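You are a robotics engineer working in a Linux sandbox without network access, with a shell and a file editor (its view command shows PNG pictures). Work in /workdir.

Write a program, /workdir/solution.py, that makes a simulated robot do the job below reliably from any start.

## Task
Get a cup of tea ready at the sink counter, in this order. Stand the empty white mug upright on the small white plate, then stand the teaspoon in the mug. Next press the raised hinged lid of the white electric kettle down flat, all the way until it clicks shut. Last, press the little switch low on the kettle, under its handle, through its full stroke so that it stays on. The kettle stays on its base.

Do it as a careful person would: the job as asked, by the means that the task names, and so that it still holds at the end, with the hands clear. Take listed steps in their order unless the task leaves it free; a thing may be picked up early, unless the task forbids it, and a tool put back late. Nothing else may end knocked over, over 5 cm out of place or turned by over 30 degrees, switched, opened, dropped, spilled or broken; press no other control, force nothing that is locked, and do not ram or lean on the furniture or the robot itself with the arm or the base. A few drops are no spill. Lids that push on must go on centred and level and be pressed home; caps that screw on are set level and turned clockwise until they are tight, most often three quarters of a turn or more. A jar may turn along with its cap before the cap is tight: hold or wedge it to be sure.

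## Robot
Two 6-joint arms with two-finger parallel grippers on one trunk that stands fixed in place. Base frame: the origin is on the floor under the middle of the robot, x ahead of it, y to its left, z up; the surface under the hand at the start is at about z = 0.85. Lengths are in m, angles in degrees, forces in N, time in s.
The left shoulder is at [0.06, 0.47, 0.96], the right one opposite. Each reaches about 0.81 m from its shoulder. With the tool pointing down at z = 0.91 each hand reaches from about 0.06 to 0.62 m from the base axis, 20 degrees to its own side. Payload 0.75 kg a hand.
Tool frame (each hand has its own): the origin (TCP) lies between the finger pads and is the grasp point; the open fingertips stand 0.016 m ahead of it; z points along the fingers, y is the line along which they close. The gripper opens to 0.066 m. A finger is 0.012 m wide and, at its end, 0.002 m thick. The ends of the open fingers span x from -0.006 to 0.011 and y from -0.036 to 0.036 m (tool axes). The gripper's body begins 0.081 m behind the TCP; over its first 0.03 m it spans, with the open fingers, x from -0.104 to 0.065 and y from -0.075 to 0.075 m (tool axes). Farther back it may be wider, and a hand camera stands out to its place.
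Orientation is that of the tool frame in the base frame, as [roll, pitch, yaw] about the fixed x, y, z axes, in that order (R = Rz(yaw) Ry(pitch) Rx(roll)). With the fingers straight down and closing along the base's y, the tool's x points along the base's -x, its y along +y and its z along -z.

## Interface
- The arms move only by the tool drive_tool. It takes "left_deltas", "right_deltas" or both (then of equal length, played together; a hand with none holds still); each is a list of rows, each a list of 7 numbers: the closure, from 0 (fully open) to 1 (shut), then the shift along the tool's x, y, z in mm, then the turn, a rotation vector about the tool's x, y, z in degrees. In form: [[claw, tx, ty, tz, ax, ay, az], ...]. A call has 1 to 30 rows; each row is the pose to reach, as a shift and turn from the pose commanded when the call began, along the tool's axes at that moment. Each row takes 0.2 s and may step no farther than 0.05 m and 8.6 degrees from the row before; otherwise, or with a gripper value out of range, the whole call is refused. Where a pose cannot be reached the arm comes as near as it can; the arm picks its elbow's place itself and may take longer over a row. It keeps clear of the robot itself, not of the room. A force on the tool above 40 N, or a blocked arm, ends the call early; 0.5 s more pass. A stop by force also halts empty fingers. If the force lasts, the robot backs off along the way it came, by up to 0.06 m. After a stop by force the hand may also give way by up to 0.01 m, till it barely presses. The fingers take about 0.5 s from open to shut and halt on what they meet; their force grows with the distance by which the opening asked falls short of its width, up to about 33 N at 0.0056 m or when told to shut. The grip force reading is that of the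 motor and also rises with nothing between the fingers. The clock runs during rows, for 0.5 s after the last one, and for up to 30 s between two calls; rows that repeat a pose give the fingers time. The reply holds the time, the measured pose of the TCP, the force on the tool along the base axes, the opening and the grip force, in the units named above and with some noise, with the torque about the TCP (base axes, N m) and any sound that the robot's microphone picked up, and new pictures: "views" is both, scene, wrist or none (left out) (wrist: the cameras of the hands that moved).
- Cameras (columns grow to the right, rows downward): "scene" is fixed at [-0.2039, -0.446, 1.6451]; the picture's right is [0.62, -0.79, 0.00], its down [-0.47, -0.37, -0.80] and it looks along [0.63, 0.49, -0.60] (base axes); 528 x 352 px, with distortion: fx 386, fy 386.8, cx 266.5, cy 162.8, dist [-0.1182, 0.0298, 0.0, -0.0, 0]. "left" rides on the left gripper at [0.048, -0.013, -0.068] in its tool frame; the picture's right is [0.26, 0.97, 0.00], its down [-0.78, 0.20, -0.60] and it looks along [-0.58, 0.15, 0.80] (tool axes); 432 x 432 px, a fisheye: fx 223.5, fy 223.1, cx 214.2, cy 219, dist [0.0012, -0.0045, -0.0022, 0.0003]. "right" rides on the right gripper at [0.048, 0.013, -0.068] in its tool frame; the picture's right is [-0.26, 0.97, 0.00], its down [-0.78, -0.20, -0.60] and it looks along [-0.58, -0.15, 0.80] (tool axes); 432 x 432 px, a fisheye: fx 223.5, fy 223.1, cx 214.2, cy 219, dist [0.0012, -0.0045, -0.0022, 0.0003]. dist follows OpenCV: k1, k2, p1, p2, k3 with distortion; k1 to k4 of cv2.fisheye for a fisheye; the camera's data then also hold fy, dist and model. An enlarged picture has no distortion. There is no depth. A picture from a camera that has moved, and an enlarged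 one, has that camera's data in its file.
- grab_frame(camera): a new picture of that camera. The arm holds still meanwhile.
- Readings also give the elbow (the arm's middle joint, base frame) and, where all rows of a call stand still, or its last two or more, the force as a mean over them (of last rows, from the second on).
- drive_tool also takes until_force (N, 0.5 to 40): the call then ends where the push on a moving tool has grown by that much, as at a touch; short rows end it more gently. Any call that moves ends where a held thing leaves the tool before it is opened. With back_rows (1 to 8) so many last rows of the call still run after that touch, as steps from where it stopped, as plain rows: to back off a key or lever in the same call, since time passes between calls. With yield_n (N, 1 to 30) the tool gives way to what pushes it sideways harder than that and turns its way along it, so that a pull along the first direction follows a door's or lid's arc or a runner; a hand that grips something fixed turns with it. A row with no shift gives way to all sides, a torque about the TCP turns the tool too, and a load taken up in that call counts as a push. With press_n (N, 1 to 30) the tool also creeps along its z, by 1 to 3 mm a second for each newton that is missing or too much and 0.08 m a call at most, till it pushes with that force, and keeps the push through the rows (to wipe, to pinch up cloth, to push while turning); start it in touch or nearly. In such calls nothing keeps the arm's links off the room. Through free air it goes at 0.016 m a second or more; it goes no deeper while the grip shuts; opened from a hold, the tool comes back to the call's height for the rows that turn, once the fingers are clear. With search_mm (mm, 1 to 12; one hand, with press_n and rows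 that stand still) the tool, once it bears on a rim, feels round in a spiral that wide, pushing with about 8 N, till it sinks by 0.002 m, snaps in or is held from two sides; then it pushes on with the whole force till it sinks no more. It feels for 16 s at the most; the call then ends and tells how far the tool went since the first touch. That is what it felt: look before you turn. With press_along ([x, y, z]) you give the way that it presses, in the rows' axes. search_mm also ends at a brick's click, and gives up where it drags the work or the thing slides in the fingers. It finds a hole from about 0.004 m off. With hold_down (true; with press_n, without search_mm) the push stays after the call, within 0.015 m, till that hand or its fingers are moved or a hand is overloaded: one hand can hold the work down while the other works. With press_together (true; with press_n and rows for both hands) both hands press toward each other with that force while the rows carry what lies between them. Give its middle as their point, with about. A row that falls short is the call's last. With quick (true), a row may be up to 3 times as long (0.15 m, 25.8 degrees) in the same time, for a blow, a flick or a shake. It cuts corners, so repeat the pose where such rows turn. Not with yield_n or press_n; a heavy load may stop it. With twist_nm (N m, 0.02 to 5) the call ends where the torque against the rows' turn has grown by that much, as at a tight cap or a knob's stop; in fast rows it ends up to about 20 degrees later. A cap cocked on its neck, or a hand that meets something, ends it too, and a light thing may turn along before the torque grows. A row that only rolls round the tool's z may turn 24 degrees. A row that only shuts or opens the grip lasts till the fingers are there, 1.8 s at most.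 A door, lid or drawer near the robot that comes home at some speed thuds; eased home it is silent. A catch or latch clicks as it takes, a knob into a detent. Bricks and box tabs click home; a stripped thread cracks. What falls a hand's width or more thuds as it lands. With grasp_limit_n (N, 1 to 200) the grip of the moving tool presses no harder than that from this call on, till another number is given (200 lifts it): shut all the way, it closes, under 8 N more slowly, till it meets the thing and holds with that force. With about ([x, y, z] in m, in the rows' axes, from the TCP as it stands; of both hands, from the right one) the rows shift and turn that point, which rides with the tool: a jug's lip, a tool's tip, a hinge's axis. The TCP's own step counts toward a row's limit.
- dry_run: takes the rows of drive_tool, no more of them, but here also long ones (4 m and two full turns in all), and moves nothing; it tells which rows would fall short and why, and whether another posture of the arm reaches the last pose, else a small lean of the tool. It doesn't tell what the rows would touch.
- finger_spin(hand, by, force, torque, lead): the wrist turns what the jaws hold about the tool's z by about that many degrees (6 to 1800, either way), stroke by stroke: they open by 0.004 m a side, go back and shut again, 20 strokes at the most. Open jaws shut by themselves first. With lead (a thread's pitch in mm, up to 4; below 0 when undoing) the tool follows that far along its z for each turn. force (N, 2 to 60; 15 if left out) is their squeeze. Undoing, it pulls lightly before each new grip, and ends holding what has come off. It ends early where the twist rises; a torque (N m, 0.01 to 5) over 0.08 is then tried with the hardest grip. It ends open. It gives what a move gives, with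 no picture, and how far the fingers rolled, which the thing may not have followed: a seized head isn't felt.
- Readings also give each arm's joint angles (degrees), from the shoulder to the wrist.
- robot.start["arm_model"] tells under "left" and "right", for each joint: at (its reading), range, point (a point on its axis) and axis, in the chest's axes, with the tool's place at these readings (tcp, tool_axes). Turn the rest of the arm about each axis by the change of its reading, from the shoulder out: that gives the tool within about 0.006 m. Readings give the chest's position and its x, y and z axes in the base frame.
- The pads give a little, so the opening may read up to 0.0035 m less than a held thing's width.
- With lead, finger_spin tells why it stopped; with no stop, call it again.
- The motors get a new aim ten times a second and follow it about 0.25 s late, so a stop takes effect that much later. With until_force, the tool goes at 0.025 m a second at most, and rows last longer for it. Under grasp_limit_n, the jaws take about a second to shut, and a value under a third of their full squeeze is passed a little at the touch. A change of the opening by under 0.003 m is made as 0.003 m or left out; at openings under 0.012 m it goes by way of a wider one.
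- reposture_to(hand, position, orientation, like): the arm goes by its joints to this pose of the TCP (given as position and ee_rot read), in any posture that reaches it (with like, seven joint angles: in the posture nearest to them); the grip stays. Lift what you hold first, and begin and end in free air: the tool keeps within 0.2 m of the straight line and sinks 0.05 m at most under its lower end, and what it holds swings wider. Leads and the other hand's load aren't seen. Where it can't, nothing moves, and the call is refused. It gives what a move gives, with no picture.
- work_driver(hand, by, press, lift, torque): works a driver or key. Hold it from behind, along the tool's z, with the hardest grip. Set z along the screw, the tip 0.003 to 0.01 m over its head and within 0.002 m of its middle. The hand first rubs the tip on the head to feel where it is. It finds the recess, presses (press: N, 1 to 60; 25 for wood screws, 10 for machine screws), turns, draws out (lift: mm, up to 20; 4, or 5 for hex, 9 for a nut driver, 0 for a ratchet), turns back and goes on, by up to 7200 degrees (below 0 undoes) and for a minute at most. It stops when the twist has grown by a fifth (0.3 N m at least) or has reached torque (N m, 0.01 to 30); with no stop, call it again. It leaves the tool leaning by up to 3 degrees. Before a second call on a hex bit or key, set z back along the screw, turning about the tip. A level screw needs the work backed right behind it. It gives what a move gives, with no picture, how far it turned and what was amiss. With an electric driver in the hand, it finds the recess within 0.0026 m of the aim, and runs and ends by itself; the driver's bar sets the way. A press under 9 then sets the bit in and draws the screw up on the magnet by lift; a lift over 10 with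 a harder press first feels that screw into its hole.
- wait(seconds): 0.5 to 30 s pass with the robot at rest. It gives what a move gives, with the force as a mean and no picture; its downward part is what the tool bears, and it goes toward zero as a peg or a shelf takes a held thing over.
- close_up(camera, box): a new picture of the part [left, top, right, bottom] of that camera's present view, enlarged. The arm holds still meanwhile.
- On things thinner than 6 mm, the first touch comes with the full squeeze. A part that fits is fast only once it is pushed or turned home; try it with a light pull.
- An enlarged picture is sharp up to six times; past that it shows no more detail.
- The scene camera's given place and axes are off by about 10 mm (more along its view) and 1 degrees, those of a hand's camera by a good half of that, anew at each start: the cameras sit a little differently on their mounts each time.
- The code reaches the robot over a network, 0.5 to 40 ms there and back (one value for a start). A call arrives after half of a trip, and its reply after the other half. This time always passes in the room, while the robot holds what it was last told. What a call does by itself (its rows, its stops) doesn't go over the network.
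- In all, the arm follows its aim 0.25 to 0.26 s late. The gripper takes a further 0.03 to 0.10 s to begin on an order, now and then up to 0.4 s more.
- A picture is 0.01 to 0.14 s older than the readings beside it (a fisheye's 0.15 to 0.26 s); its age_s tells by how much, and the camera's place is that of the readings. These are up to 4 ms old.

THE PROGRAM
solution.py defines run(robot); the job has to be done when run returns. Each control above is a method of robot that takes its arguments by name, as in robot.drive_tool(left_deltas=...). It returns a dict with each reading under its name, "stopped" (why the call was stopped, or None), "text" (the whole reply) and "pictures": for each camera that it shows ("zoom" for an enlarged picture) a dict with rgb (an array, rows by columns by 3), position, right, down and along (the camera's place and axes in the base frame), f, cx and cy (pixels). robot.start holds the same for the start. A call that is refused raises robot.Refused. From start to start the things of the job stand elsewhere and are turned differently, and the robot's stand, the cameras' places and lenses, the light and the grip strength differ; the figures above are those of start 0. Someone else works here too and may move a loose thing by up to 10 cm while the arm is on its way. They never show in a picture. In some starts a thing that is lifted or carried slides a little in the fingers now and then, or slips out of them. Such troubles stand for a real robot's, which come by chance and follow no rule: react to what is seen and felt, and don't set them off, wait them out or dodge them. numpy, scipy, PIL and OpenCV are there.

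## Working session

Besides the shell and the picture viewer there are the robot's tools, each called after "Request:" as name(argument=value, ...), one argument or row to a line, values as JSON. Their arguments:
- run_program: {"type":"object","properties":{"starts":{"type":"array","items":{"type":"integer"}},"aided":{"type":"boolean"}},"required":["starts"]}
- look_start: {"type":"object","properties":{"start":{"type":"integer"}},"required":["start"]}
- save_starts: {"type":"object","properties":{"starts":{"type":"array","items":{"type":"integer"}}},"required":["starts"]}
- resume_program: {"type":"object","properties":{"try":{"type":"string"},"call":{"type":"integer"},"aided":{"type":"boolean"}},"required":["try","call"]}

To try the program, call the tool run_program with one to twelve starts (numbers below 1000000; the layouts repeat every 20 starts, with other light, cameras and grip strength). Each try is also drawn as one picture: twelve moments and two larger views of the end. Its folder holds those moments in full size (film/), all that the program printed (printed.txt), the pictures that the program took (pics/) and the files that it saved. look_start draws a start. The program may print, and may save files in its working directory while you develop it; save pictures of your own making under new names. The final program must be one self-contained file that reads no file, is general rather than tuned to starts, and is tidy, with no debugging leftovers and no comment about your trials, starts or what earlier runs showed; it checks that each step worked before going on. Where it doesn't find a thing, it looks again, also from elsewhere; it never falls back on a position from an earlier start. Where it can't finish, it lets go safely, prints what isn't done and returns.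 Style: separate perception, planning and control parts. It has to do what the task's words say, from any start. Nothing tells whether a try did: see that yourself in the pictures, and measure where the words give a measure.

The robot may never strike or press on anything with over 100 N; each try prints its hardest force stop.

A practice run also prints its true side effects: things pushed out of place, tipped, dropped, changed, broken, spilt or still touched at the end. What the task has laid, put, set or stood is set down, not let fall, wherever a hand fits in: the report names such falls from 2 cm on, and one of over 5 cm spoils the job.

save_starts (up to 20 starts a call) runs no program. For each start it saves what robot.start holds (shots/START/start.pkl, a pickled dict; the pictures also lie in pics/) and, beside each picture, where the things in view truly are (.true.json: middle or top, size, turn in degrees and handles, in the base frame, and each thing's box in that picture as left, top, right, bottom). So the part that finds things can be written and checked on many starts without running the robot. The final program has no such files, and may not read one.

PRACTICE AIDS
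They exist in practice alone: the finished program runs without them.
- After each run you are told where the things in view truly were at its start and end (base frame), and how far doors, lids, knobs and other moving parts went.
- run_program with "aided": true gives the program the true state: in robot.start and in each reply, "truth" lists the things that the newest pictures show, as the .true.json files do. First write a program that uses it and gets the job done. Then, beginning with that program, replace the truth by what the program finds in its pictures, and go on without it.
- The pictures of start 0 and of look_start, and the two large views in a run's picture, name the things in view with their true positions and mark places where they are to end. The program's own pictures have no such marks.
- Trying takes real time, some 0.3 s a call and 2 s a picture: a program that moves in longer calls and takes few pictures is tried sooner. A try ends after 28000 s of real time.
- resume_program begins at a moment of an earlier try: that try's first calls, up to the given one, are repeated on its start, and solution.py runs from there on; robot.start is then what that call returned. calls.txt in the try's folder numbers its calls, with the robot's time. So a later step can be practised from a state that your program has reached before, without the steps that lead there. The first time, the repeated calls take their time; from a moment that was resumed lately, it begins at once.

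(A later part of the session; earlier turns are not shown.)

```bash
cd /workdir && cat src/a_head.py src/b_view.py src/c_map.py src/d_fingers.py
```

```text
"""Tea at the sink counter: mug on plate, teaspoon in mug, kettle lid shut, kettle on.

The fixed camera maps the counter and finds the things on it. The arms read their own pose
only roughly, so each hand is located by matching the speckle in its camera's picture to
that map. Lengths are in m and angles in degrees. The parts are: geometry, perception,
planning, control and the job itself.
"""
from contextlib import suppress
from dataclasses import dataclass, replace
from itertools import chain, product

import cv2
import numpy as np
from scipy import ndimage
from scipy.optimize import least_squares
from scipy.spatial.transform import Rotation

# ======================================================================================
# Geometry
# ======================================================================================

UP = np.array([0.0, 0.0, 1.0])
COUNTER_Z, COUNTER_FRONT = 0.85, 0.22


def unit(v):
    v = np.asarray(v, float)
    return v / np.linalg.norm(v, axis=-1, keepdims=True)


def turn(rotvec):
    """Rotation matrix of a rotation vector."""
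    return Rotation.from_rotvec(np.asarray(rotvec, float), degrees=True).as_matrix()


def turn_of(matrix):
    """Rotation vector of a rotation matrix."""
    return Rotation.from_matrix(matrix).as_rotvec(degrees=True)


def level(heading):
    """Level unit vector(s) with this heading."""
    a = np.radians(heading)
    return np.stack([np.cos(a), np.sin(a), np.zeros_like(a)], axis=-1)


def heading_of(v):
    return float(np.degrees(np.arctan2(v[1], v[0])))


def angle_between(a, b):
    return float(np.degrees(np.arccos(np.clip(unit(a) @ unit(b), -1, 1))))


def wrap(angle):
    return (angle + 180.0) % 360.0 - 180.0


def level_distance(a, b):
    return np.linalg.norm((np.asarray(a) - b)[..., :2], axis=-1)


@dataclass(frozen=True)
class Pose:
    """A place p and axes R (as columns)."""
    p: np.ndarray
    R: np.ndarray

    def __matmul__(self, other):
        return Pose(self.apply(other.p), self.R @ other.R)

    def apply(self, points):
        return np.asarray(points, float) @ self.R.T + self.p

    def inverse(self):
        return Pose(-self.R.T @ self.p, self.R.T)

    def shifted(self, shift):
        return Pose(self.p + shift, self.R)

    def nudged(self, step):
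        """Shifted by step[:3] and turned on the spot by step[3:], in the outer axes."""
        return Pose(self.p + step[:3], turn(step[3:]) @ self.R)

    def slid(self, x, y, swing):
        return self.nudged(np.array([x, y, 0, 0, 0, swing]))

    def step_to(self, other):
        return np.r_[other.p - self.p, turn_of(other.R @ self.R.T)]

    def towards(self, other, share):
        return self.nudged(share * self.step_to(other))


def is_near(a, b, distance, angle):
    step = a.step_to(b)
    return np.linalg.norm(step[:3]) < distance and np.linalg.norm(step[3:]) < angle


# ======================================================================================
# Perception: pictures
# ======================================================================================

FISHEYE_FIELD = 60.0


@dataclass(frozen=True)
class View:
    """A picture, its lens, the camera's pose (x right, y down, z along the view) and a mask
    of the part that the hand's own fingers hide."""
    rgb: np.ndarray
    pose: Pose
    focal: np.ndarray
    centre: np.ndarray
    model: str
    dist: np.ndarray
    hidden: np.ndarray = None

    @staticmethod
    def of(picture):
        axes = np.column_stack([picture["right"], picture["down"], picture["along"]])
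        pose = Pose(np.array(picture["position"], float), Rotation.from_matrix(axes).as_matrix())
        return View(np.asarray(picture["rgb"], np.float32), pose,
                    np.array([picture["f"], picture.get("fy", picture["f"])]),
                    np.array([picture["cx"], picture["cy"]]), picture.get("model", "plain"),
                    np.asarray(picture.get("dist", np.zeros(4)), float))

    @property
    def size(self):
        return np.array(self.rgb.shape[1::-1])

    @property
    def grey(self):
        return self.rgb.mean(axis=2)

    def at(self, pose):
        return replace(self, pose=pose)

    def _stretch(self, r):
        k = self.dist
        if self.model == "fisheye":
            return 1 + k[0] * r**2 + k[1] * r**4 + k[2] * r**6 + k[3] * r**8
        r = np.minimum(r, 1.5)
        return 1 + k[0] * r**2 + k[1] * r**4

    def project(self, points):
        """Pixels (column, row) of points."""
        q = (np.asarray(points) - self.pose.p) @ self.pose.R
        off = np.maximum(np.hypot(q[..., 0], q[..., 1]), 1e-9)
        if self.model == "fisheye":
            r = np.minimum(np.arctan2(off, q[..., 2]), 1.6)
        else:
            r = off / np.maximum(q[..., 2], 1e-6)
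        return self.centre + self.focal * q[..., :2] * (r * self._stretch(r) / off)[..., None]

    def rays(self, pixels):
        q = (np.asarray(pixels) - self.centre) / self.focal
        seen = np.maximum(np.linalg.norm(q, axis=-1), 1e-9)
        r = seen
        for _ in range(8):
            r = seen / self._stretch(r)
        off = r if self.model == "fisheye" else np.arctan(r)
        local = np.concatenate([q * (np.sin(off) / seen)[..., None], np.cos(off)[..., None]], -1)
        return local @ self.pose.R.T

    def on_level(self, pixels, z=COUNTER_Z):
        """Where the rays of these pixels meet the level plane at height z."""
        rays = self.rays(pixels)
        return self.pose.p + rays * ((z - self.pose.p[2]) / rays[..., 2])[..., None]

    def along_sight(self, point, z):
        """The place at height z on the line of sight through a point."""
        sight = point - self.pose.p
        return point + sight * (z - point[2]) / sight[2]

    def shows(self, pixels, margin=2):
        inside = ((pixels >= margin) & (pixels <= self.size - 1 - margin)).all(axis=-1)
        if self.model == "fisheye":
            off = np.linalg.norm((pixels - self.centre) / self.focal, axis=-1)
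            inside &= off < np.radians(FISHEYE_FIELD)
        if self.hidden is not None:
            inside &= sample(self.hidden, pixels) < 0.5
        return inside

    def pixel_size(self, point):
        return float(np.linalg.norm(point - self.pose.p) / self.focal[0])


def sample(image, pixels):
    """Interpolated values of an image at an array of (column, row) places."""
    pixels = np.asarray(pixels, np.float32)
    flat = pixels.reshape(-1, 2)
    grid = np.zeros((-(-len(flat) // 1024) * 1024, 2), np.float32)
    grid[:len(flat)] = flat
    values = cv2.remap(image, grid.reshape(-1, 1024, 2), None, cv2.INTER_LINEAR,
                       borderMode=cv2.BORDER_REPLICATE)
    return values.reshape(len(grid), -1)[:len(flat)].reshape(pixels.shape[:-1] + image.shape[2:])


def blur(image, sigma):
    return cv2.GaussianBlur(np.asarray(image, np.float32), (0, 0), sigma)


def masked_blur(image, mask, sigma):
    return blur(image * mask, sigma) / np.maximum(blur(mask, sigma), 1e-3)


def damped(misfits):
    """Misfits, made so that a least-squares fit pays little heed to the large ones."""
    return np.sign(misfits) * np.sqrt(np.log1p(misfits**2))


def peak_offset(before, at, after):
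    """Offset of the top of the parabola through three neighbouring values."""
    return np.clip(0.5 * (before - after) / np.minimum(before - 2 * at + after, -1e-9), -1, 1)


@dataclass(frozen=True)
class Grid:
    """A level raster; rows run along x and columns along y."""
    low: tuple
    high: tuple
    cell: float

    @staticmethod
    def around(place, reach, cell=0.001):
        return Grid(place[:2] - reach, place[:2] + reach + cell / 2, cell)

    def points(self, z=COUNTER_Z):
        x, y = (np.arange(a, b, self.cell) for a, b in zip(self.low, self.high))
        return np.stack(np.broadcast_arrays(x[:, None], y[None, :], z), axis=-1)

    def place(self, index, z=COUNTER_Z):
        xy = np.asarray(self.low) + self.cell * np.asarray(index, float)
        return np.concatenate([xy, np.full(xy.shape[:-1] + (1,), z)], axis=-1)


def rectify(views, points):
    """The colours that the views show at these points, and the mask of those shown."""
    total = np.zeros(points.shape, np.float32)
    weights = np.zeros(points.shape[:-1], np.float32)
    for view in views:
        pixels = view.project(points)
        inset = np.minimum(pixels, view.size - pixels).min(axis=-1)
        weight = view.shows(pixels) * np.clip(inset, 1, 30).astype(np.float32)
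        total += weight[..., None] * sample(view.rgb, pixels)
        weights += weight
    return total / np.maximum(weights, 1e-6)[..., None], weights > 0


@dataclass(frozen=True)
class Outline:
    """Points on a thing's edges, each with the edge's direction and a step into the thing."""
    points: np.ndarray
    along: np.ndarray
    inward: np.ndarray

    @staticmethod
    def line(start, end, inward, count):
        share = (np.arange(count)[:, None] + 0.5) / count
        along = np.subtract(end, start)
        return Outline(start + share * along, np.tile(unit(along), (count, 1)),
                       np.tile(unit(inward), (count, 1)))

    @staticmethod
    def circle(radius, height=0.0, count=96):
        out = level(np.arange(count) * 360.0 / count)
        return Outline(radius * out + height * UP, np.cross(UP, out), -out)

    @staticmethod
    def tube(path, radius, eye, count):
        """Both edges, seen from eye, of a tube along a path of (x, z) places."""
        path = np.insert(np.asarray(path, float), 1, 0.0, axis=1)
        length = np.r_[0, np.cumsum(np.linalg.norm(np.diff(path, axis=0), axis=1))]
        at = np.linspace(0, length[-1], count)
        middle = np.column_stack([np.interp(at, length, column) for column in path.T])
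        along = unit(np.gradient(middle, axis=0))
        out = unit(np.cross(along, middle - eye))
        return Outline.join([Outline(middle + s * radius * out, along, -s * out) for s in (1, -1)])

    @staticmethod
    def join(parts):
        return Outline(*(np.vstack([getattr(part, name) for part in parts])
                         for name in ("points", "along", "inward")))

    def only(self, keep):
        return Outline(self.points[keep], self.along[keep], self.inward[keep])

    def placed(self, pose):
        return Outline(pose.apply(self.points), self.along @ pose.R.T, self.inward @ pose.R.T)

    def in_view(self, view):
        """The points' pixels and the edges' normals there, which point out of the thing."""
        pixels = view.project(self.points)
        tangent = unit(view.project(self.points + 1e-4 * self.along) - pixels + 1e-12)
        normal = np.stack([-tangent[:, 1], tangent[:, 0]], axis=1)
        into = ((view.project(self.points + 1e-4 * self.inward) - pixels) * normal).sum(axis=1)
        return pixels, normal * np.where(into > 0, -1, 1)[:, None]


def profiles(image, pixels, normals, reach):
    """Offsets along the normals, and the image's change over 2 px there, evened out sideways."""
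    offsets = np.arange(-reach - 1, reach + 1.01, 0.25)
    across = pixels[:, None] + offsets[:, None] * normals[:, None]
    along = normals[:, None, ::-1] * [1, -1]
    profile = np.mean([sample(image, across + k * along) for k in (-3, -1.5, 0, 1.5, 3)], axis=0)
    return offsets[4:-4], profile[:, 8:] - profile[:, :-8]


def strongest(strength, offsets, pixels, normals):
    best = strength.argmax(axis=1)
    inner = (best > 0) & (best < len(offsets) - 1)
    return pixels + offsets[best, None] * normals, strength.max(axis=1) * inner


def steepest_rise(image, pixels, normals, reach):
    """Where a grey image rises most steeply along each normal, and by how much."""
    offsets, change = profiles(image, pixels, normals, reach)
    return strongest(change, offsets, pixels, normals)


def strongest_change(colours, pixels, normals, reach):
    """Where the colour changes most along each normal, and by how much."""
    offsets, change = profiles(colours, pixels, normals, reach)
    return strongest(np.linalg.norm(change, axis=-1), offsets, pixels, normals)


def contrast(image, view, outline, gap):
    """How much higher the image is just inside than just outside each point of an outline."""
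    pixels, normals = outline.in_view(view)
    step = normals * max(1.0, gap / view.pixel_size(outline.points[0]))
    change = sample(image, pixels - step) - sample(image, pixels + step)
    change[~view.shows(pixels)] = 0
    return change


def edge_evidence(colours, view, outline, gap):
    """How many of an outline's points lie on a steady change of colour."""
    if len(outline.points) == 0:
        return 0.0
    change = ndimage.uniform_filter1d(contrast(colours, view, outline, gap), 7, axis=0)
    return float(np.minimum(np.linalg.norm(change, axis=1) / 0.45, 1).sum())


def fit_on_counter(views, edges_from, guess, reach):
    """Slides and swings a thing until its edges, as edges_from(eye) gives them, lie on those
    in the views. Gives its pose."""
    colours = [blur(np.log(view.rgb + 15), 0.6) for view in views]
    step = np.zeros(3)

    def measure(image, view, width):
        pose = guess.slid(*step)
        outline = edges_from(pose.inverse().apply(view.pose.p))
        pixels, normals = outline.placed(pose).in_view(view)
        size = view.pixel_size(pose.apply(outline.points.mean(axis=0)))
        edges, change = strongest_change(image, pixels, normals, max(2.0, width / size))
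        seen = view.shows(pixels) & (change > 0.12)
        return view, outline.points[seen], edges[seen], normals[seen] * size

    def misfit(x):
        off = [((view.project(guess.slid(*x).apply(points)) - edges) * normals).sum(axis=1)
               for view, points, edges, normals in found]
        return np.r_[damped(np.concatenate(off) / 0.0008), x / [0.02, 0.02, 15.0]]

    for width in reach * np.array([1.0, 1.0, 0.7, 0.5]):
        found = [measure(image, view, width) for image, view in zip(colours, views)]
        step = least_squares(misfit, step, x_scale=[0.001, 0.001, 1], ftol=1e-4).x
    return guess.slid(*step)


def overlaps_body(points, eye, radii, heights):
    """Whether the line of sight to each point meets an upright round body at the origin."""
    z = np.linspace(heights[0], heights[-1], 24)
    axis = z[:, None] * UP - eye
    sight = unit(points - eye)
    rise = np.where(np.abs(sight[:, 2:]) < 0.05, 0.05, sight[:, 2:])
    cut = eye + sight[:, None] * (axis[:, 2] / rise)[..., None]
    radius = np.interp(z, heights, radii)
    through = np.linalg.norm(cut[..., :2], axis=-1) < radius
    nearest = eye + sight * (-(sight[:, :2] @ eye[:2]) / (sight[:, :2]**2).sum(axis=1))[:, None]
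    beside = np.hypot(*nearest[:, :2].T) < np.interp(nearest[:, 2], heights, radii, 0, 0)
    return through.any(axis=1) | beside


# ======================================================================================
# Perception: the counter's map, and a camera's pose on it
# ======================================================================================

MAP_GRID = Grid((0.24, -0.56), (0.72, 0.40), 0.00125)
MAP_MIDDLE = np.array([0.45, -0.05, COUNTER_Z])
PATCH = 28


def speckle(colours, shown):
    """The fine pattern of a rectified picture, evened out in contrast."""
    mask = shown.astype(np.float32)
    grey = np.log(colours.mean(axis=2) + 20)
    fine = masked_blur(grey, mask, 0.8) - masked_blur(grey, mask, 3.5)
    return mask * fine / np.sqrt(masked_blur(fine**2, mask, 7.0) + 0.015**2)


@dataclass(frozen=True)
class Sighting:
    """A hand camera's view, put right, with its pixels that were matched to map points."""
    view: View
    pixels: np.ndarray
    points: np.ndarray


class CounterMap:
    """The counter from above, made of the fixed camera's close-ups."""

    def __init__(self, tiles):
        self.tiles = tiles
        self.points = MAP_GRID.points()
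        self.pattern = speckle(*rectify(tiles, self.points))

    def _matches(self, view, search, stride):
        colours, shown = rectify([view], self.points)
        away = np.linalg.norm(self.points - view.pose.p, axis=-1)
        shown &= away**2 / max(view.pose.p[2] - COUNTER_Z, 0.01) / view.focal[0] < 0.0035
        pattern = speckle(colours, shown)
        whole = cv2.erode(shown.astype(np.uint8), np.ones((PATCH, PATCH)), anchor=(0, 0),
                          borderValue=0)
        reach = int(search / MAP_GRID.cell)
        found = []
        for i, j in stride * np.argwhere(whole[::stride, ::stride]):
            top, left = max(i - reach, 0), max(j - reach, 0)
            window = self.pattern[top:i + PATCH + reach, left:j + PATCH + reach]
            score = cv2.matchTemplate(window, pattern[i:i + PATCH, j:j + PATCH],
                                      cv2.TM_CCOEFF_NORMED)
            a, b = np.unravel_index(score.argmax(), score.shape)
            if score[a, b] > 0.35 and 0 < a < score.shape[0] - 1 and 0 < b < score.shape[1] - 1:
                found.append([i, j, top + a + peak_offset(*score[a - 1:a + 2, b]),
                              left + b + peak_offset(*score[a, b - 1:b + 2])])
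        found = np.reshape(found, (-1, 4)) + (PATCH - 1) / 2
        return MAP_GRID.place(found[:, :2]), MAP_GRID.place(found[:, 2:])

    def locate(self, view):
        """The Sighting of a view whose pose is roughly known, or None."""
        guess = view.pose
        for search, stride, tolerance in ((0.075, 14, 0.004), (0.012, 14, 0.002),
                                          (0.005, 10, 0.001)):
            seen, mapped = self._matches(view, search, stride)
            if len(seen) < 10:
                return None
            _, agree = cv2.findHomography(1000 * seen[:, :2], 1000 * mapped[:, :2], cv2.RANSAC,
                                          1000 * tolerance, maxIters=5000)
            if agree is None or agree.sum() < 10:
                return None
            agree = agree.ravel() > 0
            pixels, points = view.project(seen[agree]), mapped[agree]

            def misfit(step):
                moved = view.at(guess.nudged(step))
                return np.r_[(moved.project(points) - pixels).ravel() / 0.7,
                             step[:3] / 0.01, step[3:] / 3.0]

            step = least_squares(misfit, guess.step_to(view.pose), loss="soft_l1",
                                 x_scale=[0.003] * 3 + [1.0] * 3).x
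            view = view.at(guess.nudged(step))
        plausible = np.linalg.norm(step[:3]) < 0.08 and np.linalg.norm(step[3:]) < 15
        return Sighting(view, pixels, points) if plausible and len(points) >= 45 else None


def level_scene(scene_pose, given_pose, sightings, read_poses):
    """The fixed camera's pose that agrees best with the hands' sightings.

    scene_pose is the pose that the map was made with, given_pose the one the robot tells,
    and read_poses are the hand cameras' poses as the arms read them.
    """
    picks = [np.linspace(0, len(s.points) - 1, 80).astype(int) for s in sightings]
    local = [(s.points[k] - scene_pose.p) @ scene_pose.R for s, k in zip(sightings, picks)]

    def misfit(x):
        steps = x.reshape(-1, 6)
        scene = given_pose.nudged(steps[0])
        out = [steps[0, :3] / 0.010, steps[0, 3:] / 0.8]
        for sighting, pick, rays, read, step in zip(sightings, picks, local, read_poses, steps[1:]):
            rays = rays @ scene.R.T
            points = scene.p + rays * ((COUNTER_Z - scene.p[2]) / rays[:, 2:])
            pose = read.nudged(step)
            fingers = [0.0, 0.0, 0.085]
            out += [(sighting.view.at(pose).project(points) - sighting.pixels[pick]).ravel() / 0.3,
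                    (pose.apply(fingers) - read.apply(fingers)) / 0.007, step[3:] / 4.0]
        return np.concatenate(out)

    start = [given_pose.step_to(scene_pose)]
    start += [read.step_to(s.view.pose) for s, read in zip(sightings, read_poses)]
    best = least_squares(misfit, np.concatenate(start), loss="soft_l1", x_scale="jac").x
    return given_pose.nudged(best[:6])


# ======================================================================================
# Perception: the fingers in the hand's own camera
# ======================================================================================

FULL_OPENING = 0.066
FINGERTIP = np.array([0.0057, 0.0, 0.016])
HAND_CAMERA = np.array([0.048, 0.0, -0.068])
FINGER_WINDOW = [(0.0045, 0.0185), (-0.0145, 0.0717), (0.0130, 0.0593), (0.0100, 0.0717)]


def finger_edges(opening, side):
    """Corners (back inner, front inner, front outer) of a fingertip and its edges' runs."""
    y = side * opening / 2
    corners = np.array([[0.0008, y, 0.016], [0.0106, y, 0.016], [0.0106, y + side * 0.0022, 0.016]])
    runs = np.array([[-0.358, side * 0.098, -1], [0.204, side * 0.098, -1], [0.204, side * 0.42, -1]])
    return corners, runs


def finger_outline(opening):
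    """The edges of both fingers, and of the window in each finger's inner face."""
    parts = []
    for side in (1, -1):
        (back, front, outer), runs = finger_edges(opening, side)
        apex, heel, kink, toe = ([x, side * (opening / 2 + 0.098 * depth), 0.016 - depth]
                                 for x, depth in FINGER_WINDOW)
        parts += [Outline.line(back, back + 0.062 * runs[0], [1, 0, 0], 28),
                  Outline.line(outer, outer + 0.025 * runs[2], [-1, 0, 0], 18),
                  Outline.line(back, front, [0, 0, -1], 5),
                  Outline.line(apex, heel, [-1, 0, 0], 20),
                  Outline.line(apex, kink, [1, 0, 0], 20),
                  Outline.line(heel, toe, [0, 0, -1], 10)]
    return Outline.join(parts)


def finger_mask(view, mount, opening, grow=5):
    """1 where the fingers cover the picture of a camera with this pose on the tool."""
    mask = np.zeros(view.rgb.shape[:2], np.uint8)
    share = np.linspace(0, 1, 12)[:, None, None]
    for side in (1, -1):
        corners, runs = finger_edges(opening, side)
        wedge = corners + share * runs * [[0.085], [0.06], [0.06]]
        knuckle = [(x, side * (opening / 2 + y), z) for y in (0.006, 0.016, 0.026) for x, z in
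                   ((0.020, -0.040), (0.027, -0.043), (0.033, -0.052), (0.03, -0.07), (-0.03, -0.07))]
        for part in (wedge, knuckle):
            pixels = view.at(mount).project(np.reshape(part, (-1, 3))).round().astype(np.int32)
            cv2.fillConvexPoly(mask, cv2.convexHull(pixels), 1)
    return cv2.dilate(mask, np.ones((2 * grow + 1, 2 * grow + 1))).astype(np.float32)


def likely_mounts(colours, view, outline, count):
    """Shifts of the view's camera that lay the outline on edges, the likeliest first."""
    _, normals = outline.in_view(view)
    span = np.arange(-0.0168, 0.0169, 0.0014)
    shifts = np.stack(np.meshgrid(span, span, 1.6 * span), axis=-1) @ view.pose.R.T
    soft, scores = blur(colours, 1.6), []
    for layer in shifts:
        pixels = view.project(outline.points - layer[..., None, :])
        change = sample(soft, pixels + 3 * normals) - sample(soft, pixels - 3 * normals)
        change = np.linalg.norm(ndimage.uniform_filter1d(change, 5, axis=2), axis=-1)
        scores.append((np.minimum(change, 0.3) * view.shows(pixels)).mean(axis=-1))
    scores = np.array(scores)
    peaks = scores == ndimage.maximum_filter(scores, 3)
    return shifts[peaks][np.argsort(-scores[peaks])[:count]]


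def fit_mount(colours, view, outline, shift):
    """(share of the outline that agrees, step of the camera) of a fit that begins at shift."""
    step = np.r_[shift, 0, 0, 0]

    def misfit(x):
        off = ((view.at(view.pose.nudged(x)).project(outline.points) - edges) * normals).sum(axis=1)
        return np.r_[damped(off[clear] / 0.5), x[:3] / 0.007, x[3:] / 0.5]

    for reach in (5, 4, 3, 3):
        pixels, normals = outline.in_view(view.at(view.pose.nudged(step)))
        edges, change = strongest_change(colours, pixels, normals, reach)
        shown = view.shows(pixels, 6)
        clear = shown & (change > 0.05)
        step = least_squares(misfit, step, x_scale=[0.001] * 3 + [0.3] * 3, ftol=1e-4).x
    agree = (np.abs(misfit(step)[:-6]) < damped(1.6)).sum()
    return agree / max(shown.sum(), 0.8 * len(shown)), step


def calibrate_mount(views, opening, given):
    """The hand camera's true pose on the tool, from the fingers in its views, or None."""
    outline, fits = finger_outline(opening), []
    for view in views:
        colours, view = blur(np.log(view.rgb + 15), 0.6), replace(view, pose=given, hidden=None)
        fits += [fit_mount(colours, view, outline, shift)
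                 for shift in likely_mounts(colours, view, outline, 4)]
    _, best = max(fits, key=lambda fit: fit[0])
    steps = [step for share, step in fits
             if share > 0.7 and np.linalg.norm(step[:3] - best[:3]) < 0.002]
    return given.nudged(np.mean(steps, axis=0)) if steps else None
```

```bash
cd /workdir && cat src/e_things.py src/f_kettle.py src/g_spoon.py src/k_scene.py
```

```text
# ======================================================================================
# Perception: mug and plate, by the edge between their white enamel and their dark rim
# ======================================================================================

MUG_RADIUS, MUG_HEIGHT, MUG_FLOOR = 0.039, 0.078, 0.006
MUG_HANDLE = [(0.044, 0.066), (0.058, 0.066), (0.069, 0.058), (0.072, 0.044), (0.069, 0.031),
              (0.057, 0.023), (0.044, 0.021)]
PLATE_RADIUS, PLATE_HEIGHT, PLATE_FLOOR = 0.080, 0.020, 0.006
PLATE_PROFILE = ([0.048, 0.078, 0.081, 0.082], [PLATE_FLOOR, PLATE_HEIGHT, PLATE_HEIGHT, 0.0])
UPRIGHT = (0.0, 0.0, 0.0)


@dataclass(frozen=True)
class Rim:
    """The circle where a thing's white ends, and its height above the thing's foot."""
    radius: float
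    height: float


MUG_RIM = Rim(0.0391, 0.0775)
PLATE_RIM = Rim(0.0785, 0.0180)


def search_rim(views, rim, grid, foot_z, lean=UPRIGHT):
    """The pose of the rim with this lean that shows most clearly on the grid."""
    z = foot_z + rim.height
    points = grid.points(z)
    plane = Pose(points.mean(axis=(0, 1)), turn(lean))
    points = plane.apply(points - plane.p)
    colours, shown = rectify(views, points)
    shown = cv2.erode(shown.astype(np.uint8), np.ones((7, 7)))
    dx, dy = np.gradient(blur(np.log(colours[..., :2].mean(axis=2) + 15), 0.0008 / grid.cell))
    edge = np.hypot(dx, dy)
    gain = shown * np.minimum(edge / (80 * grid.cell), 1) / np.maximum(edge, 1e-6)
    radius = rim.radius / grid.cell
    half = int(radius + 5)
    i, j = np.mgrid[-half:half + 1, -half:half + 1]
    r = np.maximum(np.hypot(i, j), 1e-6)
    ring = np.exp(-0.5 * ((r - radius) * grid.cell / 0.0008)**2)
    ring /= ring.sum()
    score = -sum(cv2.filter2D(d * gain, -1, (ring * k / r).astype(np.float32),
                              borderType=cv2.BORDER_CONSTANT) for d, k in ((dx, i), (dy, j)))
    middle = points[np.unravel_index(score.argmax(), score.shape)]
    return Pose(views[0].along_sight(middle, z), plane.R)


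def fit_rim(view, rim, guess, slack, reach=0.003):
    """The rim's pose in one view, and the share of its part in view that agrees.

    slack tells how far (x, y, z in m, then tilt in degrees) it may well lie off the guess.
    """
    outline = Outline.circle(rim.radius)
    grey = blur(view.rgb[..., :2].mean(axis=2), 0.6)
    scale = np.r_[slack, slack[3]]
    size = view.pixel_size(guess.p)
    step = np.zeros(5)

    def pose_at(x):
        return guess.nudged(np.r_[x, 0])

    for width in (reach, reach / 2, reach / 3):
        pixels, normals = outline.placed(pose_at(step)).in_view(view)
        edges, drop = steepest_rise(-grey, pixels, normals, max(2.0, width / size))
        usable = view.shows(edges, 3) & (drop > 0.25 * (sample(grey, edges) + 15))

        def misfit(x):
            off = ((view.project(pose_at(x).apply(outline.points)) - edges) * normals).sum(axis=1)
            return np.r_[damped(off[usable] * size / 0.0004), x / scale]

        step = least_squares(misfit, step, x_scale=[0.001] * 3 + [1] * 2).x
    close = np.abs(misfit(step)[:-5]) < damped(max(3.0, 0.7 * size / 0.0004))
    return pose_at(step), close.sum() / max(view.shows(pixels, 3).sum(), 0.5 * len(pixels))


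def refind_rim(view, rim, guess):
    """The pose of a rim that may have shifted and tipped from the guess, or None."""
    slack = [0.01, 0.01, 0.01, 12.0]
    pose, share = fit_rim(view, rim, guess, slack, 0.004)
    if share < 0.85:
        starts = [guess.nudged(np.array([x, y, z, 0, 0, 0])) for x, y, z in
                  product((-0.008, 0, 0.008), (-0.008, 0, 0.008), (0, -0.012))]
        pose, share = max((fit_rim(view, rim, start, slack, 0.006) for start in starts),
                          key=lambda fit: fit[1])
    return pose if share > 0.6 else None


def fit_standing_rim(view, rim, guess):
    """Where an upright rim at the guess's height stands, and the share of it that was seen."""
    sight = guess.p - view.pose.p
    pose, share = fit_rim(view, rim, guess, [0.008, 0.008, 0.008, 1.0])
    middle = view.along_sight(pose.p, guess.p[2])
    fits = np.linalg.norm(middle - pose.p) < 0.004 + 0.03 * np.linalg.norm(sight)
    return middle, share * (fits and angle_between(pose.R[:, 2], UP) < 8)


def find_rim(views, rim, grid, foot_z=COUNTER_Z, least=0.7):
    """Where the foot of the upright thing with this rim stands, or None."""
    guess = search_rim(views, rim, grid, foot_z)
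    middle, share = max((fit_standing_rim(view, rim, guess) for view in views),
                        key=lambda fit: fit[1])
    return middle - rim.height * UP if share >= least else None


@dataclass(frozen=True)
class Mug:
    """Where the mug stands, its handle's heading if that is known, and its lean as a turn."""
    foot: np.ndarray
    handle: float = None
    lean: tuple = UPRIGHT

    @staticmethod
    def under(rim):
        """The mug whose rim has this pose."""
        return Mug(rim.apply(-MUG_RIM.height * UP), None, tuple(turn_of(rim.R) * [1, 1, 0]))

    def frame(self, height=MUG_RIM.height, heading=0.0):
        axes = turn(self.lean) @ turn(heading * UP)
        return Pose(self.foot + height * axes[:, 2], axes)

    @property
    def rim(self):
        return self.frame().p


def handle_evidence(view, mug):
    """How clearly the mug's handle shows at each heading, in steps of 5."""
    colour = np.log(view.rgb + 15)
    cream = blur(1.5 * colour[..., :2].mean(axis=2) - colour[..., 2], 0.7)
    evidence = []
    for heading in range(0, 360, 5):
        foot = mug.frame(0.0, heading)
        eye = foot.inverse().apply(view.pose.p)
        edges = Outline.tube(MUG_HANDLE, 0.0055, eye, 16)
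        free = ~overlaps_body(edges.points, eye, [0.043, 0.043], [0.0, MUG_HEIGHT])
        free &= view.shows(view.project(foot.apply(edges.points)))
        gain = contrast(cream, view, edges.placed(foot), 0.003)
        evidence.append((free * np.clip(gain / 0.15, -1, 1)).sum() / max(free.sum(), 14))
    return np.array(evidence)


def with_handle(views, mug):
    evidence = np.max([handle_evidence(view, mug) for view in views], axis=0)
    return replace(mug, handle=5.0 * evidence.argmax()) if evidence.max() > 0.52 else mug


def find_mug(views, grid, foot_z=COUNTER_Z, least=0.7):
    """The mug that stands upright on the grid, or None."""
    foot = find_rim(views, MUG_RIM, grid, foot_z, least)
    return None if foot is None else with_handle(views, Mug(foot))


def find_leaning_mug(views, plate):
    """The mug that leans on the plate's rim, towards the middle or away from it, or None.

    A rim looks alike in two poses; the more upright one is taken."""
    fits = []
    for x, y, out in product(range(-27, 28, 6), range(-27, 28, 6), (-0.03, 0.125)):
        grid = Grid.around(plate + out * unit([y, -x, 0]), 0.11, 0.00125)
        guess = search_rim(views, MUG_RIM, grid, COUNTER_Z + 0.008, (x, y, 0))
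        fits += [fit_rim(view, MUG_RIM, guess, [0.006, 0.006, 0.006, 8.0]) for view in views
                 if view.shows(view.project(guess.p))]
    rim, share = max(fits, key=lambda fit: fit[1] - angle_between(fit[0].R[:, 2], UP) / 300,
                     default=(None, 0.0))
    return with_handle(views, Mug.under(rim)) if share > 0.82 else None


def refind_mug(view, mug, reach):
    """The mug in a hand's view, within reach of where it is taken to be, or None."""
    if mug.lean == UPRIGHT:
        seen = find_mug([view], Grid.around(mug.foot, reach + 0.05), mug.foot[2],
                        0.7 if reach > 0.02 else 0.5)
    else:
        rim = refind_rim(view, MUG_RIM, mug.frame())
        seen = rim and with_handle([view], Mug.under(rim))
    return seen if seen and level_distance(seen.rim, mug.rim) < reach else None


def rim_is_crossed(view, mug):
    """Whether one thing, such as a spoon's handle, hides where the mug's blue rim begins."""
    around = level(np.arange(0, 360, 2))
    points = mug.rim + np.arange(0.036, 0.0426, 0.0005)[:, None, None] * around
    red = sample(np.log(view.rgb[..., 0] + 15), view.project(points))
    red = ndimage.uniform_filter1d(red, 5, axis=1, mode="wrap")
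    edge = (red[:-3] - red[3:]).max(axis=0)
    hidden = around[edge < 0.25 * np.median(edge)]
    return len(hidden) > 0 and np.linalg.norm(hidden.mean(axis=0)) > 0.9


# ======================================================================================
# Perception: the kettle. Its frame stands under its middle, with x towards the handle.
# ======================================================================================

KETTLE_HEIGHTS = [0.024, 0.060, 0.110, 0.160, 0.210]
KETTLE_RADII = [0.0760, 0.0760, 0.0715, 0.0660, 0.0570]
KETTLE_BASE_RADIUS = 0.0845
KETTLE_MOUTH = Rim(0.0526, 0.214)
KETTLE_HANDLE = [(0.070, 0.195), (0.090, 0.196), (0.108, 0.182), (0.120, 0.156), (0.116, 0.119),
                 (0.110, 0.083), (0.099, 0.070), (0.086, 0.065)]
LID_HINGE = np.array([0.0592, 0.0, 0.215])
LID_OPEN = 82.0
SWITCH_HINGE = np.array([0.0653, 0.0, 0.039])
SWITCH_STROKE = 14.0


def lid_frame(kettle, angle):
    """The lid's frame: on its hinge, and as the kettle's when it is shut."""
    return kettle @ Pose(LID_HINGE, turn([0, angle, 0]))


def switch_frame(kettle, angle):
    return kettle @ Pose(SWITCH_HINGE, turn([0, angle, 0]))


def kettle_body_edges(eye):
    """The flanks and the near halves of the base and the mouth, seen from eye."""
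    z = np.linspace(0.035, 0.20, 24)
    radius = np.interp(z, KETTLE_HEIGHTS, KETTLE_RADII)
    slope = np.gradient(radius, z)
    spread = np.degrees(np.arccos(np.clip(
        (radius + slope * (eye[2] - z)) / np.hypot(eye[0], eye[1]), -1, 1)))
    parts = []
    for side in (1, -1):
        out = level(heading_of(eye) + side * spread)
        parts.append(Outline(radius[:, None] * out + z[:, None] * UP,
                             slope[:, None] * out + UP, -out))
    out = level(heading_of(eye) + np.linspace(-75, 75, 24))
    for radius, z in ((KETTLE_BASE_RADIUS, 0.002), (KETTLE_MOUTH.radius, KETTLE_MOUTH.height)):
        parts.append(Outline(radius * out + z * UP, np.cross(UP, out), -out))
    return Outline.join(parts)


def switch_edges(angle):
    near, far, half = 0.0266, 0.0548, 0.013
    sides = [Outline.line(np.array([near, s * half, 0]), [far, s * half, 0], [0, -s, 0], 8)
             for s in (1, -1)]
    end = Outline.line(np.array([far, -half, 0]), [far, half, 0], [-1, 0, 0], 8)
    return Outline.join(sides + [end]).placed(Pose(SWITCH_HINGE, turn([0, angle, 0])))


def kettle_handle_edges(eye, in_front=False):
    """The handle and the switch where they stand out from the body, or else in front of it."""
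    edges = Outline.join([Outline.tube(KETTLE_HANDLE, 0.011, eye, 24), switch_edges(0.0)])
    apart = ~overlaps_body(edges.points, eye, np.add(KETTLE_RADII, 0.003), KETTLE_HEIGHTS)
    return edges.only(apart | (in_front and eye[0] > 0))


def lid_edges(angle):
    """The round edge, the straight front and the knob of the lid, opened by this angle."""
    disc = Outline.circle(0.0555, 0.001, 72).placed(Pose(np.array([-0.0585, 0, 0]), np.eye(3)))
    front = Outline.line(np.array([-0.090, -0.042, 0.002]), [-0.090, 0.042, 0.002], [1, 0, 0], 20)
    knob = Outline.circle(0.011, 0.021, 16).placed(Pose(np.array([-0.0715, 0, 0]), np.eye(3)))
    edges = Outline.join([disc.only(disc.points[:, 0] > -0.090), front, knob])
    return edges.placed(Pose(LID_HINGE, turn([0, angle, 0])))


def search_kettle(views, grid):
    """The place on the grid where a white body with a dark top shows most clearly."""
    whites = [blur(np.log(view.rgb.min(axis=2) + 15),
                   max(0.8, 0.25 * grid.cell / view.pixel_size(MAP_MIDDLE))) for view in views]
    sign = np.repeat([1, 1, 1, -1], 24)

    def evidence(white, view, place):
        edges = kettle_body_edges(view.pose.p - place).placed(Pose(place, np.eye(3)))
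        return np.clip(sign * contrast(white, view, edges, 0.6 * grid.cell) / 0.5, -1, 1).sum()

    return max(grid.points().reshape(-1, 3),
               key=lambda place: sum(evidence(*pair, place) for pair in zip(whites, views)))


def kettle_evidence(views, colours, kettle):
    """How many points of the handle, the switch and the open or shut lid lie on edges, and
    how many of them are in view."""
    def count(view, image, lid):
        handle = kettle_handle_edges(kettle.inverse().apply(view.pose.p), in_front=True)
        edges = Outline.join([handle, lid_edges(lid)]).placed(kettle)
        return edge_evidence(image, view, edges, 0.003), view.shows(view.project(edges.points)).sum()

    return max((np.sum([count(*pair, lid) for pair in zip(views, colours)], axis=0)
                for lid in (LID_OPEN, 0.0)), key=surplus)


def surplus(evidence):
    on_edges, in_view = evidence
    return on_edges - 0.4 * in_view


def kettle_edges(eye):
    return Outline.join([kettle_body_edges(eye), kettle_handle_edges(eye)])


def refine_kettle(views, guess):
    """The best of several fits that start turned a little from the guess, or None."""
    colours = [blur(np.log(view.rgb + 15), 1.0) for view in views]
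    fits = [fit_on_counter(views, kettle_edges, guess.slid(0, 0, swing), 0.004)
            for swing in (0, -3, 3, -6, 6)]
    (on_edges, in_view), kettle = max(((kettle_evidence(views, colours, fit), fit) for fit in fits),
                                      key=lambda pair: surplus(pair[0]))
    return kettle if on_edges > 0.68 * max(in_view, 60) else None


def find_kettle(views, near):
    """The kettle's pose in close views that show it near this place, or None."""
    place = search_kettle(views, Grid.around(near, 0.036, 0.006))
    body = fit_on_counter(views, kettle_body_edges, Pose(place, np.eye(3)), 0.006)
    colours = [blur(np.log(view.rgb + 15), 1.0) for view in views]
    guess = max((Pose(body.p, turn(heading * UP)) for heading in range(0, 360, 2)),
                key=lambda pose: surplus(kettle_evidence(views, colours, pose)))
    return refine_kettle(views, guess)


def lid_angle(view, kettle):
    """How far the lid stands open in this view."""
    colours = blur(np.log(view.rgb + 15), 0.8)
    return float(max(np.arange(0, LID_OPEN + 1, 2), key=lambda angle: edge_evidence(
        colours, view, lid_edges(angle).placed(kettle), 0.0015)))


def lamp_is_lit(view, kettle):
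    """Whether a bright spot shows on the dark switch."""
    u, w = np.meshgrid(np.linspace(0.031, 0.050, 20), np.linspace(-0.008, 0.008, 17))
    face = np.column_stack([u.ravel(), w.ravel(), np.full(u.size, 0.004)])
    pixels = view.project(switch_frame(kettle, SWITCH_STROKE).apply(face))
    if not view.shows(pixels).all():
        return False
    blue = sample(view.rgb, pixels)[:, 2]
    return bool(blue.max() > max(150, 2.5 * np.percentile(blue, 25)))


# ======================================================================================
# Perception: the spoon. Its frame lies under its middle, with x towards the bowl.
# ======================================================================================

SPOON_LENGTH = 0.125
SPOON_HANDLE = ([-0.0625, 0.026], [0.0064, 0.0026])
SPOON_HEIGHTS = ([-0.0625, 0.026, 0.035], [0.002, 0.004, 0.0055])
SPOON_UNDERSIDE = ([-0.0625, 0.026, 0.0445, 0.0625], [0.0, 0.0025, 0.0, 0.005])
SPOON_OVAL = (0.0445, 0.018, 0.0122)
SPOON_BOWL = np.array([SPOON_OVAL[0], 0.0, 0.005])
SPOON_SPINE = np.linspace([-0.06, 0.0, 0.003], [0.06, 0.0, 0.005], 40)
CLEAR_MATCH, FAINT_MATCH = 2.15, 1.5
SPOON_GRID = Grid((0.13, -0.54), (0.66, 0.25), 0.00125)
SPOON_STRIP = Grid((-0.075, -0.025), (0.076, 0.026), 0.00125)


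def slope_products(image):
    """The products xx, yy and xy of an image's slopes, as means over its colours."""
    dx, dy = np.gradient(np.atleast_3d(image), axis=(0, 1))
    return [np.einsum("ijk,ijk->ij", a, b) / a.shape[2] for a, b in ((dx, dx), (dy, dy), (dx, dy))]


def swirl(image, average):
    """How steeply an image is shaded in the direction in which it is least so."""
    xx, yy, xy = (average(part) for part in slope_products(image))
    return np.sqrt(np.maximum((xx + yy) / 2 - np.hypot((xx - yy) / 2, xy), 0))


def steel_shading(colours):
    """The brightness without dark specks, and the tint: both vary widely on curved steel."""
    disc = cv2.getStructuringElement(cv2.MORPH_ELLIPSE, (5, 5))
    return (5 * cv2.morphologyEx(colours.mean(axis=2), cv2.MORPH_CLOSE, disc),
            15 * (colours[..., 0] - colours[..., 2]))


def find_gleams(views, grid, count):
    """The places that shine most like a spoon's bowl, the likeliest first."""
    colours, shown = rectify(views, grid.points(COUNTER_Z + 0.005))
    shown = cv2.erode(shown.astype(np.uint8), np.ones((9, 9)))
    gleam = np.prod([swirl(blur(image, 1.5), lambda part: blur(shown * part, 5.0))
                     for image in steel_shading(blur(np.log(colours + 15), 0.6))], axis=0)
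    peaks = np.argwhere((gleam == cv2.dilate(gleam, np.ones((17, 17)))) & (gleam > 0.015))
    return grid.place(peaks[np.argsort(-gleam[tuple(peaks.T)])[:count]])


def spoon_zones():
    """Weights over SPOON_STRIP for the parts of a spoon and of its surroundings."""
    x, y, _ = np.moveaxis(SPOON_STRIP.points(), -1, 0)
    middle, long, short = SPOON_OVAL
    beside, past = np.abs(y) - np.interp(x, *SPOON_HANDLE), -SPOON_LENGTH / 2 - x
    along = (past < -0.0015) & (x < 0.024)
    oval = np.hypot((x - middle) / long, y / short)
    body = (beside < 0) & (past < 0) & (x < middle) | (oval < 1)
    away = SPOON_STRIP.cell * ndimage.distance_transform_edt(~body)
    margin = along & (np.abs(beside - 0.007) < 0.0045)
    flanks = along * np.exp(-(beside / 0.001)**2)
    zones = {"handle": along & (beside < -0.001), "bowl": oval < 0.8,
             "left": margin & (y > 0), "right": margin & (y < 0),
             "left_edge": flanks * (y > 0), "right_edge": flanks * (y < 0),
             "end": (beside < -0.001) * np.exp(-(past / 0.0015)**2),
             "brim": np.exp(-((oval - 1) / 0.08)**2), "around": np.abs(away - 0.008) < 0.004}
    zones = {name: zone / zone.sum() for name, zone in zones.items()}
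    twice = 2 * np.arctan2(y / short**2, (x - middle) / long**2)
    zones.update(brim_cos=zones["brim"] * np.cos(twice), brim_sin=zones["brim"] * np.sin(twice))
    return {name: np.float32(zone) for name, zone in zones.items()}


SPOON_ZONES = spoon_zones()


def clutter(colours, shown):
    """From 0 on the bare counter up to 1.6, where long edges and other tints show."""
    xx, yy, xy = (blur(part, 2.5) for part in slope_products(colours))
    red, green, blue = np.moveaxis(blur(colours, 2.5), 2, 0)
    tints = np.stack([red - blue, green - (red + blue) / 2], axis=-1)
    usual = np.median(tints[::3, ::3][shown[::3, ::3] > 0], axis=0) if shown[::3, ::3].any() else 0
    return (np.hypot(xx - yy, 2 * xy) / (xx + yy + 0.02**2)
            + np.minimum(4 * np.linalg.norm(tints - usual, axis=-1), 0.6))


def match_spoon(views, guess, reach):
    """(score, pose) of the best match of a spoon, slid by up to reach from the guess.

    A handle scores by its straight edges and its smoothness, a bowl by its oval edge and
    its shine; clutter close around them counts against it."""
    points = Grid(np.subtract(SPOON_STRIP.low, reach), np.add(SPOON_STRIP.high, reach),
                  SPOON_STRIP.cell).points()
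    points[..., 2] = np.interp(points[..., 0], *SPOON_HEIGHTS)
    colours, shown = rectify(views, guess.apply(points))
    shown = cv2.erode(shown.astype(np.uint8), np.ones((5, 5)))
    colours = blur(np.log(colours + 15), 0.6)

    def mean(image, zone):
        return cv2.matchTemplate(np.float32(shown * image), SPOON_ZONES[zone], cv2.TM_CCORR)

    xx, yy, xy = slope_products(colours)
    lengthwise, slanting = (part / (xx + yy + 0.025**2) for part in (yy - xx, 2 * xy))
    inside, left, right = (mean(np.minimum(np.sqrt(xx), 0.06), zone) + 0.003
                           for zone in ("handle", "left", "right"))
    score = np.minimum(mean(lengthwise, "left_edge"), mean(lengthwise, "right_edge"))
    score += 0.6 * np.maximum(1 - inside / np.minimum(left, right), 0)
    score += 1.5 * (mean(slanting, "brim_sin") - mean(lengthwise, "brim_cos"))
    for image in steel_shading(colours):
        score += 0.8 * np.minimum(swirl(blur(image, 1.0), lambda part: mean(part, "bowl")), 0.4)
    score += mean(1 - clutter(colours, shown), "around") - 0.4 * mean(lengthwise, "end")
    best = np.unravel_index(score.argmax(), score.shape)
    slide = np.r_[SPOON_STRIP.cell * np.array(best) - reach, 0]
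    return float(score[best]), guess.shifted(guess.R @ slide)


def best_match(views, guesses, reach):
    views = [view for view in views if view.shows(view.project(guesses[0].p), -100)] or views
    return max((match_spoon(views, guess, reach) for guess in guesses), key=lambda match: match[0])


def resting_spoon(bowl, heading, plate):
    """The pose in which a spoon with its bowl over this place rests on counter and plate."""
    middle = bowl - SPOON_OVAL[0] * level(heading)
    x = np.linspace(-0.5, 0.5, 51) * SPOON_LENGTH
    ground = np.interp(level_distance(middle + x[:, None] * level(heading), plate), *PLATE_PROFILE)
    slopes = np.arange(-40, 41) / 100
    heights = (ground - np.interp(x, *SPOON_UNDERSIDE) - slopes[:, None] * x).max(axis=1)
    low = heights.argmin()
    return Pose(np.r_[middle[:2], COUNTER_Z + max(heights[low], 0.0)],
                euler("ZY", [heading, -np.degrees(np.arctan(slopes[low]))]))


def lying_spoons(view, bowl, headings, plate):
    """The poses with these headings in which a spoon may rest, its bowl showing at this place."""
    spoons = []
    for heading, height in product(headings, (0.005, 0.013, 0.021, 0.029, 0.037)):
        place = view.along_sight(bowl, COUNTER_Z + height)
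        spoon = resting_spoon(place, heading, plate)
        if abs(spoon.apply(SPOON_BOWL)[2] - place[2]) < 0.005:
            spoons.append(spoon)
    return spoons or [resting_spoon(bowl, headings[0], plate)]


def leaning_spoons(view, bowl, headings, plate, mug):
    """Likewise, the poses in which it may stand on its tip and lean on the mug from outside."""
    if level_distance(bowl, mug.foot) > 0.2:
        return []
    spoons, away = [], heading_of(bowl - mug.foot)
    headings = [heading for heading in headings if abs(wrap(heading - away)) < 50]
    for heading, pitch, height in product(headings, range(26, 72, 3), (0.013, 0.020, 0.027)):
        axes = euler("ZY", [heading, pitch])
        spoon = Pose(view.along_sight(bowl, COUNTER_Z + height) - axes @ SPOON_BOWL, axes)
        spine = spoon.apply(SPOON_SPINE)
        ground = COUNTER_Z + np.interp(level_distance(spine[-1], plate), *PLATE_PROFILE)
        gap = np.maximum(level_distance(spine, mug.foot) - MUG_RADIUS, spine[:, 2] - mug.rim[2])
        if -0.001 < gap.min() < 0.006 and abs(spine[-1, 2] - ground - 0.002) < 0.004:
            spoons.append(spoon)
    return spoons


def lies_flat(spoon):
    """Whether the spoon lies clear of the plate and of the counter's front edge."""
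    return spoon.p[2] < COUNTER_Z + 0.001 and spoon.apply(SPOON_SPINE)[:, 0].min() > COUNTER_FRONT


def refind_spoon(views, guess, least=CLEAR_MATCH):
    """The pose of a spoon that lies close to the guess, or None."""
    score, spoon = best_match(views, [guess.slid(0, 0, swing) for swing in range(-6, 7)], 0.0075)
    return spoon if score > least else None


def lies_on_change(spoon, before, after):
    """Whether the fixed camera's earlier and later views differ where this spoon would lie."""
    (old, shown), (new, _) = (rectify(views, spoon.apply(SPOON_SPINE)) for views in (before, after))
    return (shown & (np.linalg.norm(np.log((new + 15) / (old + 15)), axis=1) > 0.3)).mean() > 0.25


def find_spoon(views, plate, mug, is_likely, may_lie=True):
    """The pose of the spoon that leans on the mug or, if it may, lies anywhere; or None.

    A weaker match will do in a pose that is_likely."""
    def poses_at(bowl, headings):
        lying = lying_spoons(views[0], bowl, headings, plate) if may_lie else []
        return lying + leaning_spoons(views[0], bowl, headings, plate, mug)

    matches, grid = [], SPOON_GRID if may_lie else Grid.around(mug.foot, 0.17, 0.00125)
    for place in find_gleams(views, grid, 14):
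        guesses = poses_at(place, range(0, 360, 4))
        if not guesses:
            continue
        _, rough = best_match(views, guesses, 0.015)
        guesses = poses_at(rough.apply(SPOON_BOWL), heading_of(rough.R[:, 0]) + np.arange(-3, 4))
        score, spoon = best_match(views, guesses or [rough], 0.0025)
        matches.append((score + 0.4 * is_likely(spoon), spoon))
        if score > 2.4:
            break
    score, spoon = max(matches, key=lambda match: match[0], default=(0.0, None))
    return spoon if score > CLEAR_MATCH else None


def find_jug_flank(view):
    """The y up to which the blue jug reaches in a view from its left, or None."""
    red, _, blue = np.moveaxis(blur(view.rgb, 1.5), 2, 0)
    pixels = np.argwhere(blue > 1.35 * red + 12)[:, ::-1]
    x, y, _ = view.on_level(pixels).T
    y = y[(x > 0.25) & (x < 0.65) & (y > -0.9) & (y < -0.4)]
    return float(np.percentile(y, 99.5)) if len(y) > 300 else None


# ======================================================================================
# Perception: the fixed camera
# ======================================================================================


def box_around(place, reach, height=0.0):
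    return np.array([place + [x, y, z] for x in (-reach, reach) for y in (-reach, reach)
                     for z in (0.0, height)])


class SceneCamera:
    def __init__(self, robot):
        self.robot = robot
        self.view = View.of(robot.start["pictures"]["scene"])
        self.given_pose = self.view.pose

    def picture(self):
        return View.of(self.robot.grab_frame(camera="scene")["pictures"]["scene"]).at(self.view.pose)

    def close_up(self, points):
        """An enlarged view that holds these points."""
        pixels = self.view.project(points)
        low = np.clip(pixels.min(axis=0), 0, self.view.size - 20)
        high = np.clip(pixels.max(axis=0), low + 20, self.view.size)
        reply = self.robot.close_up(camera="scene", box=[int(v) for v in (*low, *high)])
        return View.of(reply["pictures"]["zoom"]).at(self.view.pose)

    def tiles(self):
        """Close-ups that cover the counter between them."""
        return [self.close_up(box_around(MAP_MIDDLE + [0, y, 0], 0.16)) for y in (-0.27, 0, 0.25)]

    def map_counter(self, tiles, hand_views):
        """Puts this camera's pose right by the hands' views and gives the map of the tiles."""
        for _ in range(2):
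            counter = CounterMap([tile.at(self.view.pose) for tile in tiles])
            pairs = [(counter.locate(view), view.pose) for view in hand_views]
            pairs = [pair for pair in pairs if pair[0] is not None]
            if pairs:
                self.view = self.view.at(level_scene(self.view.pose, self.given_pose, *zip(*pairs)))
        return CounterMap([tile.at(self.view.pose) for tile in tiles])
```

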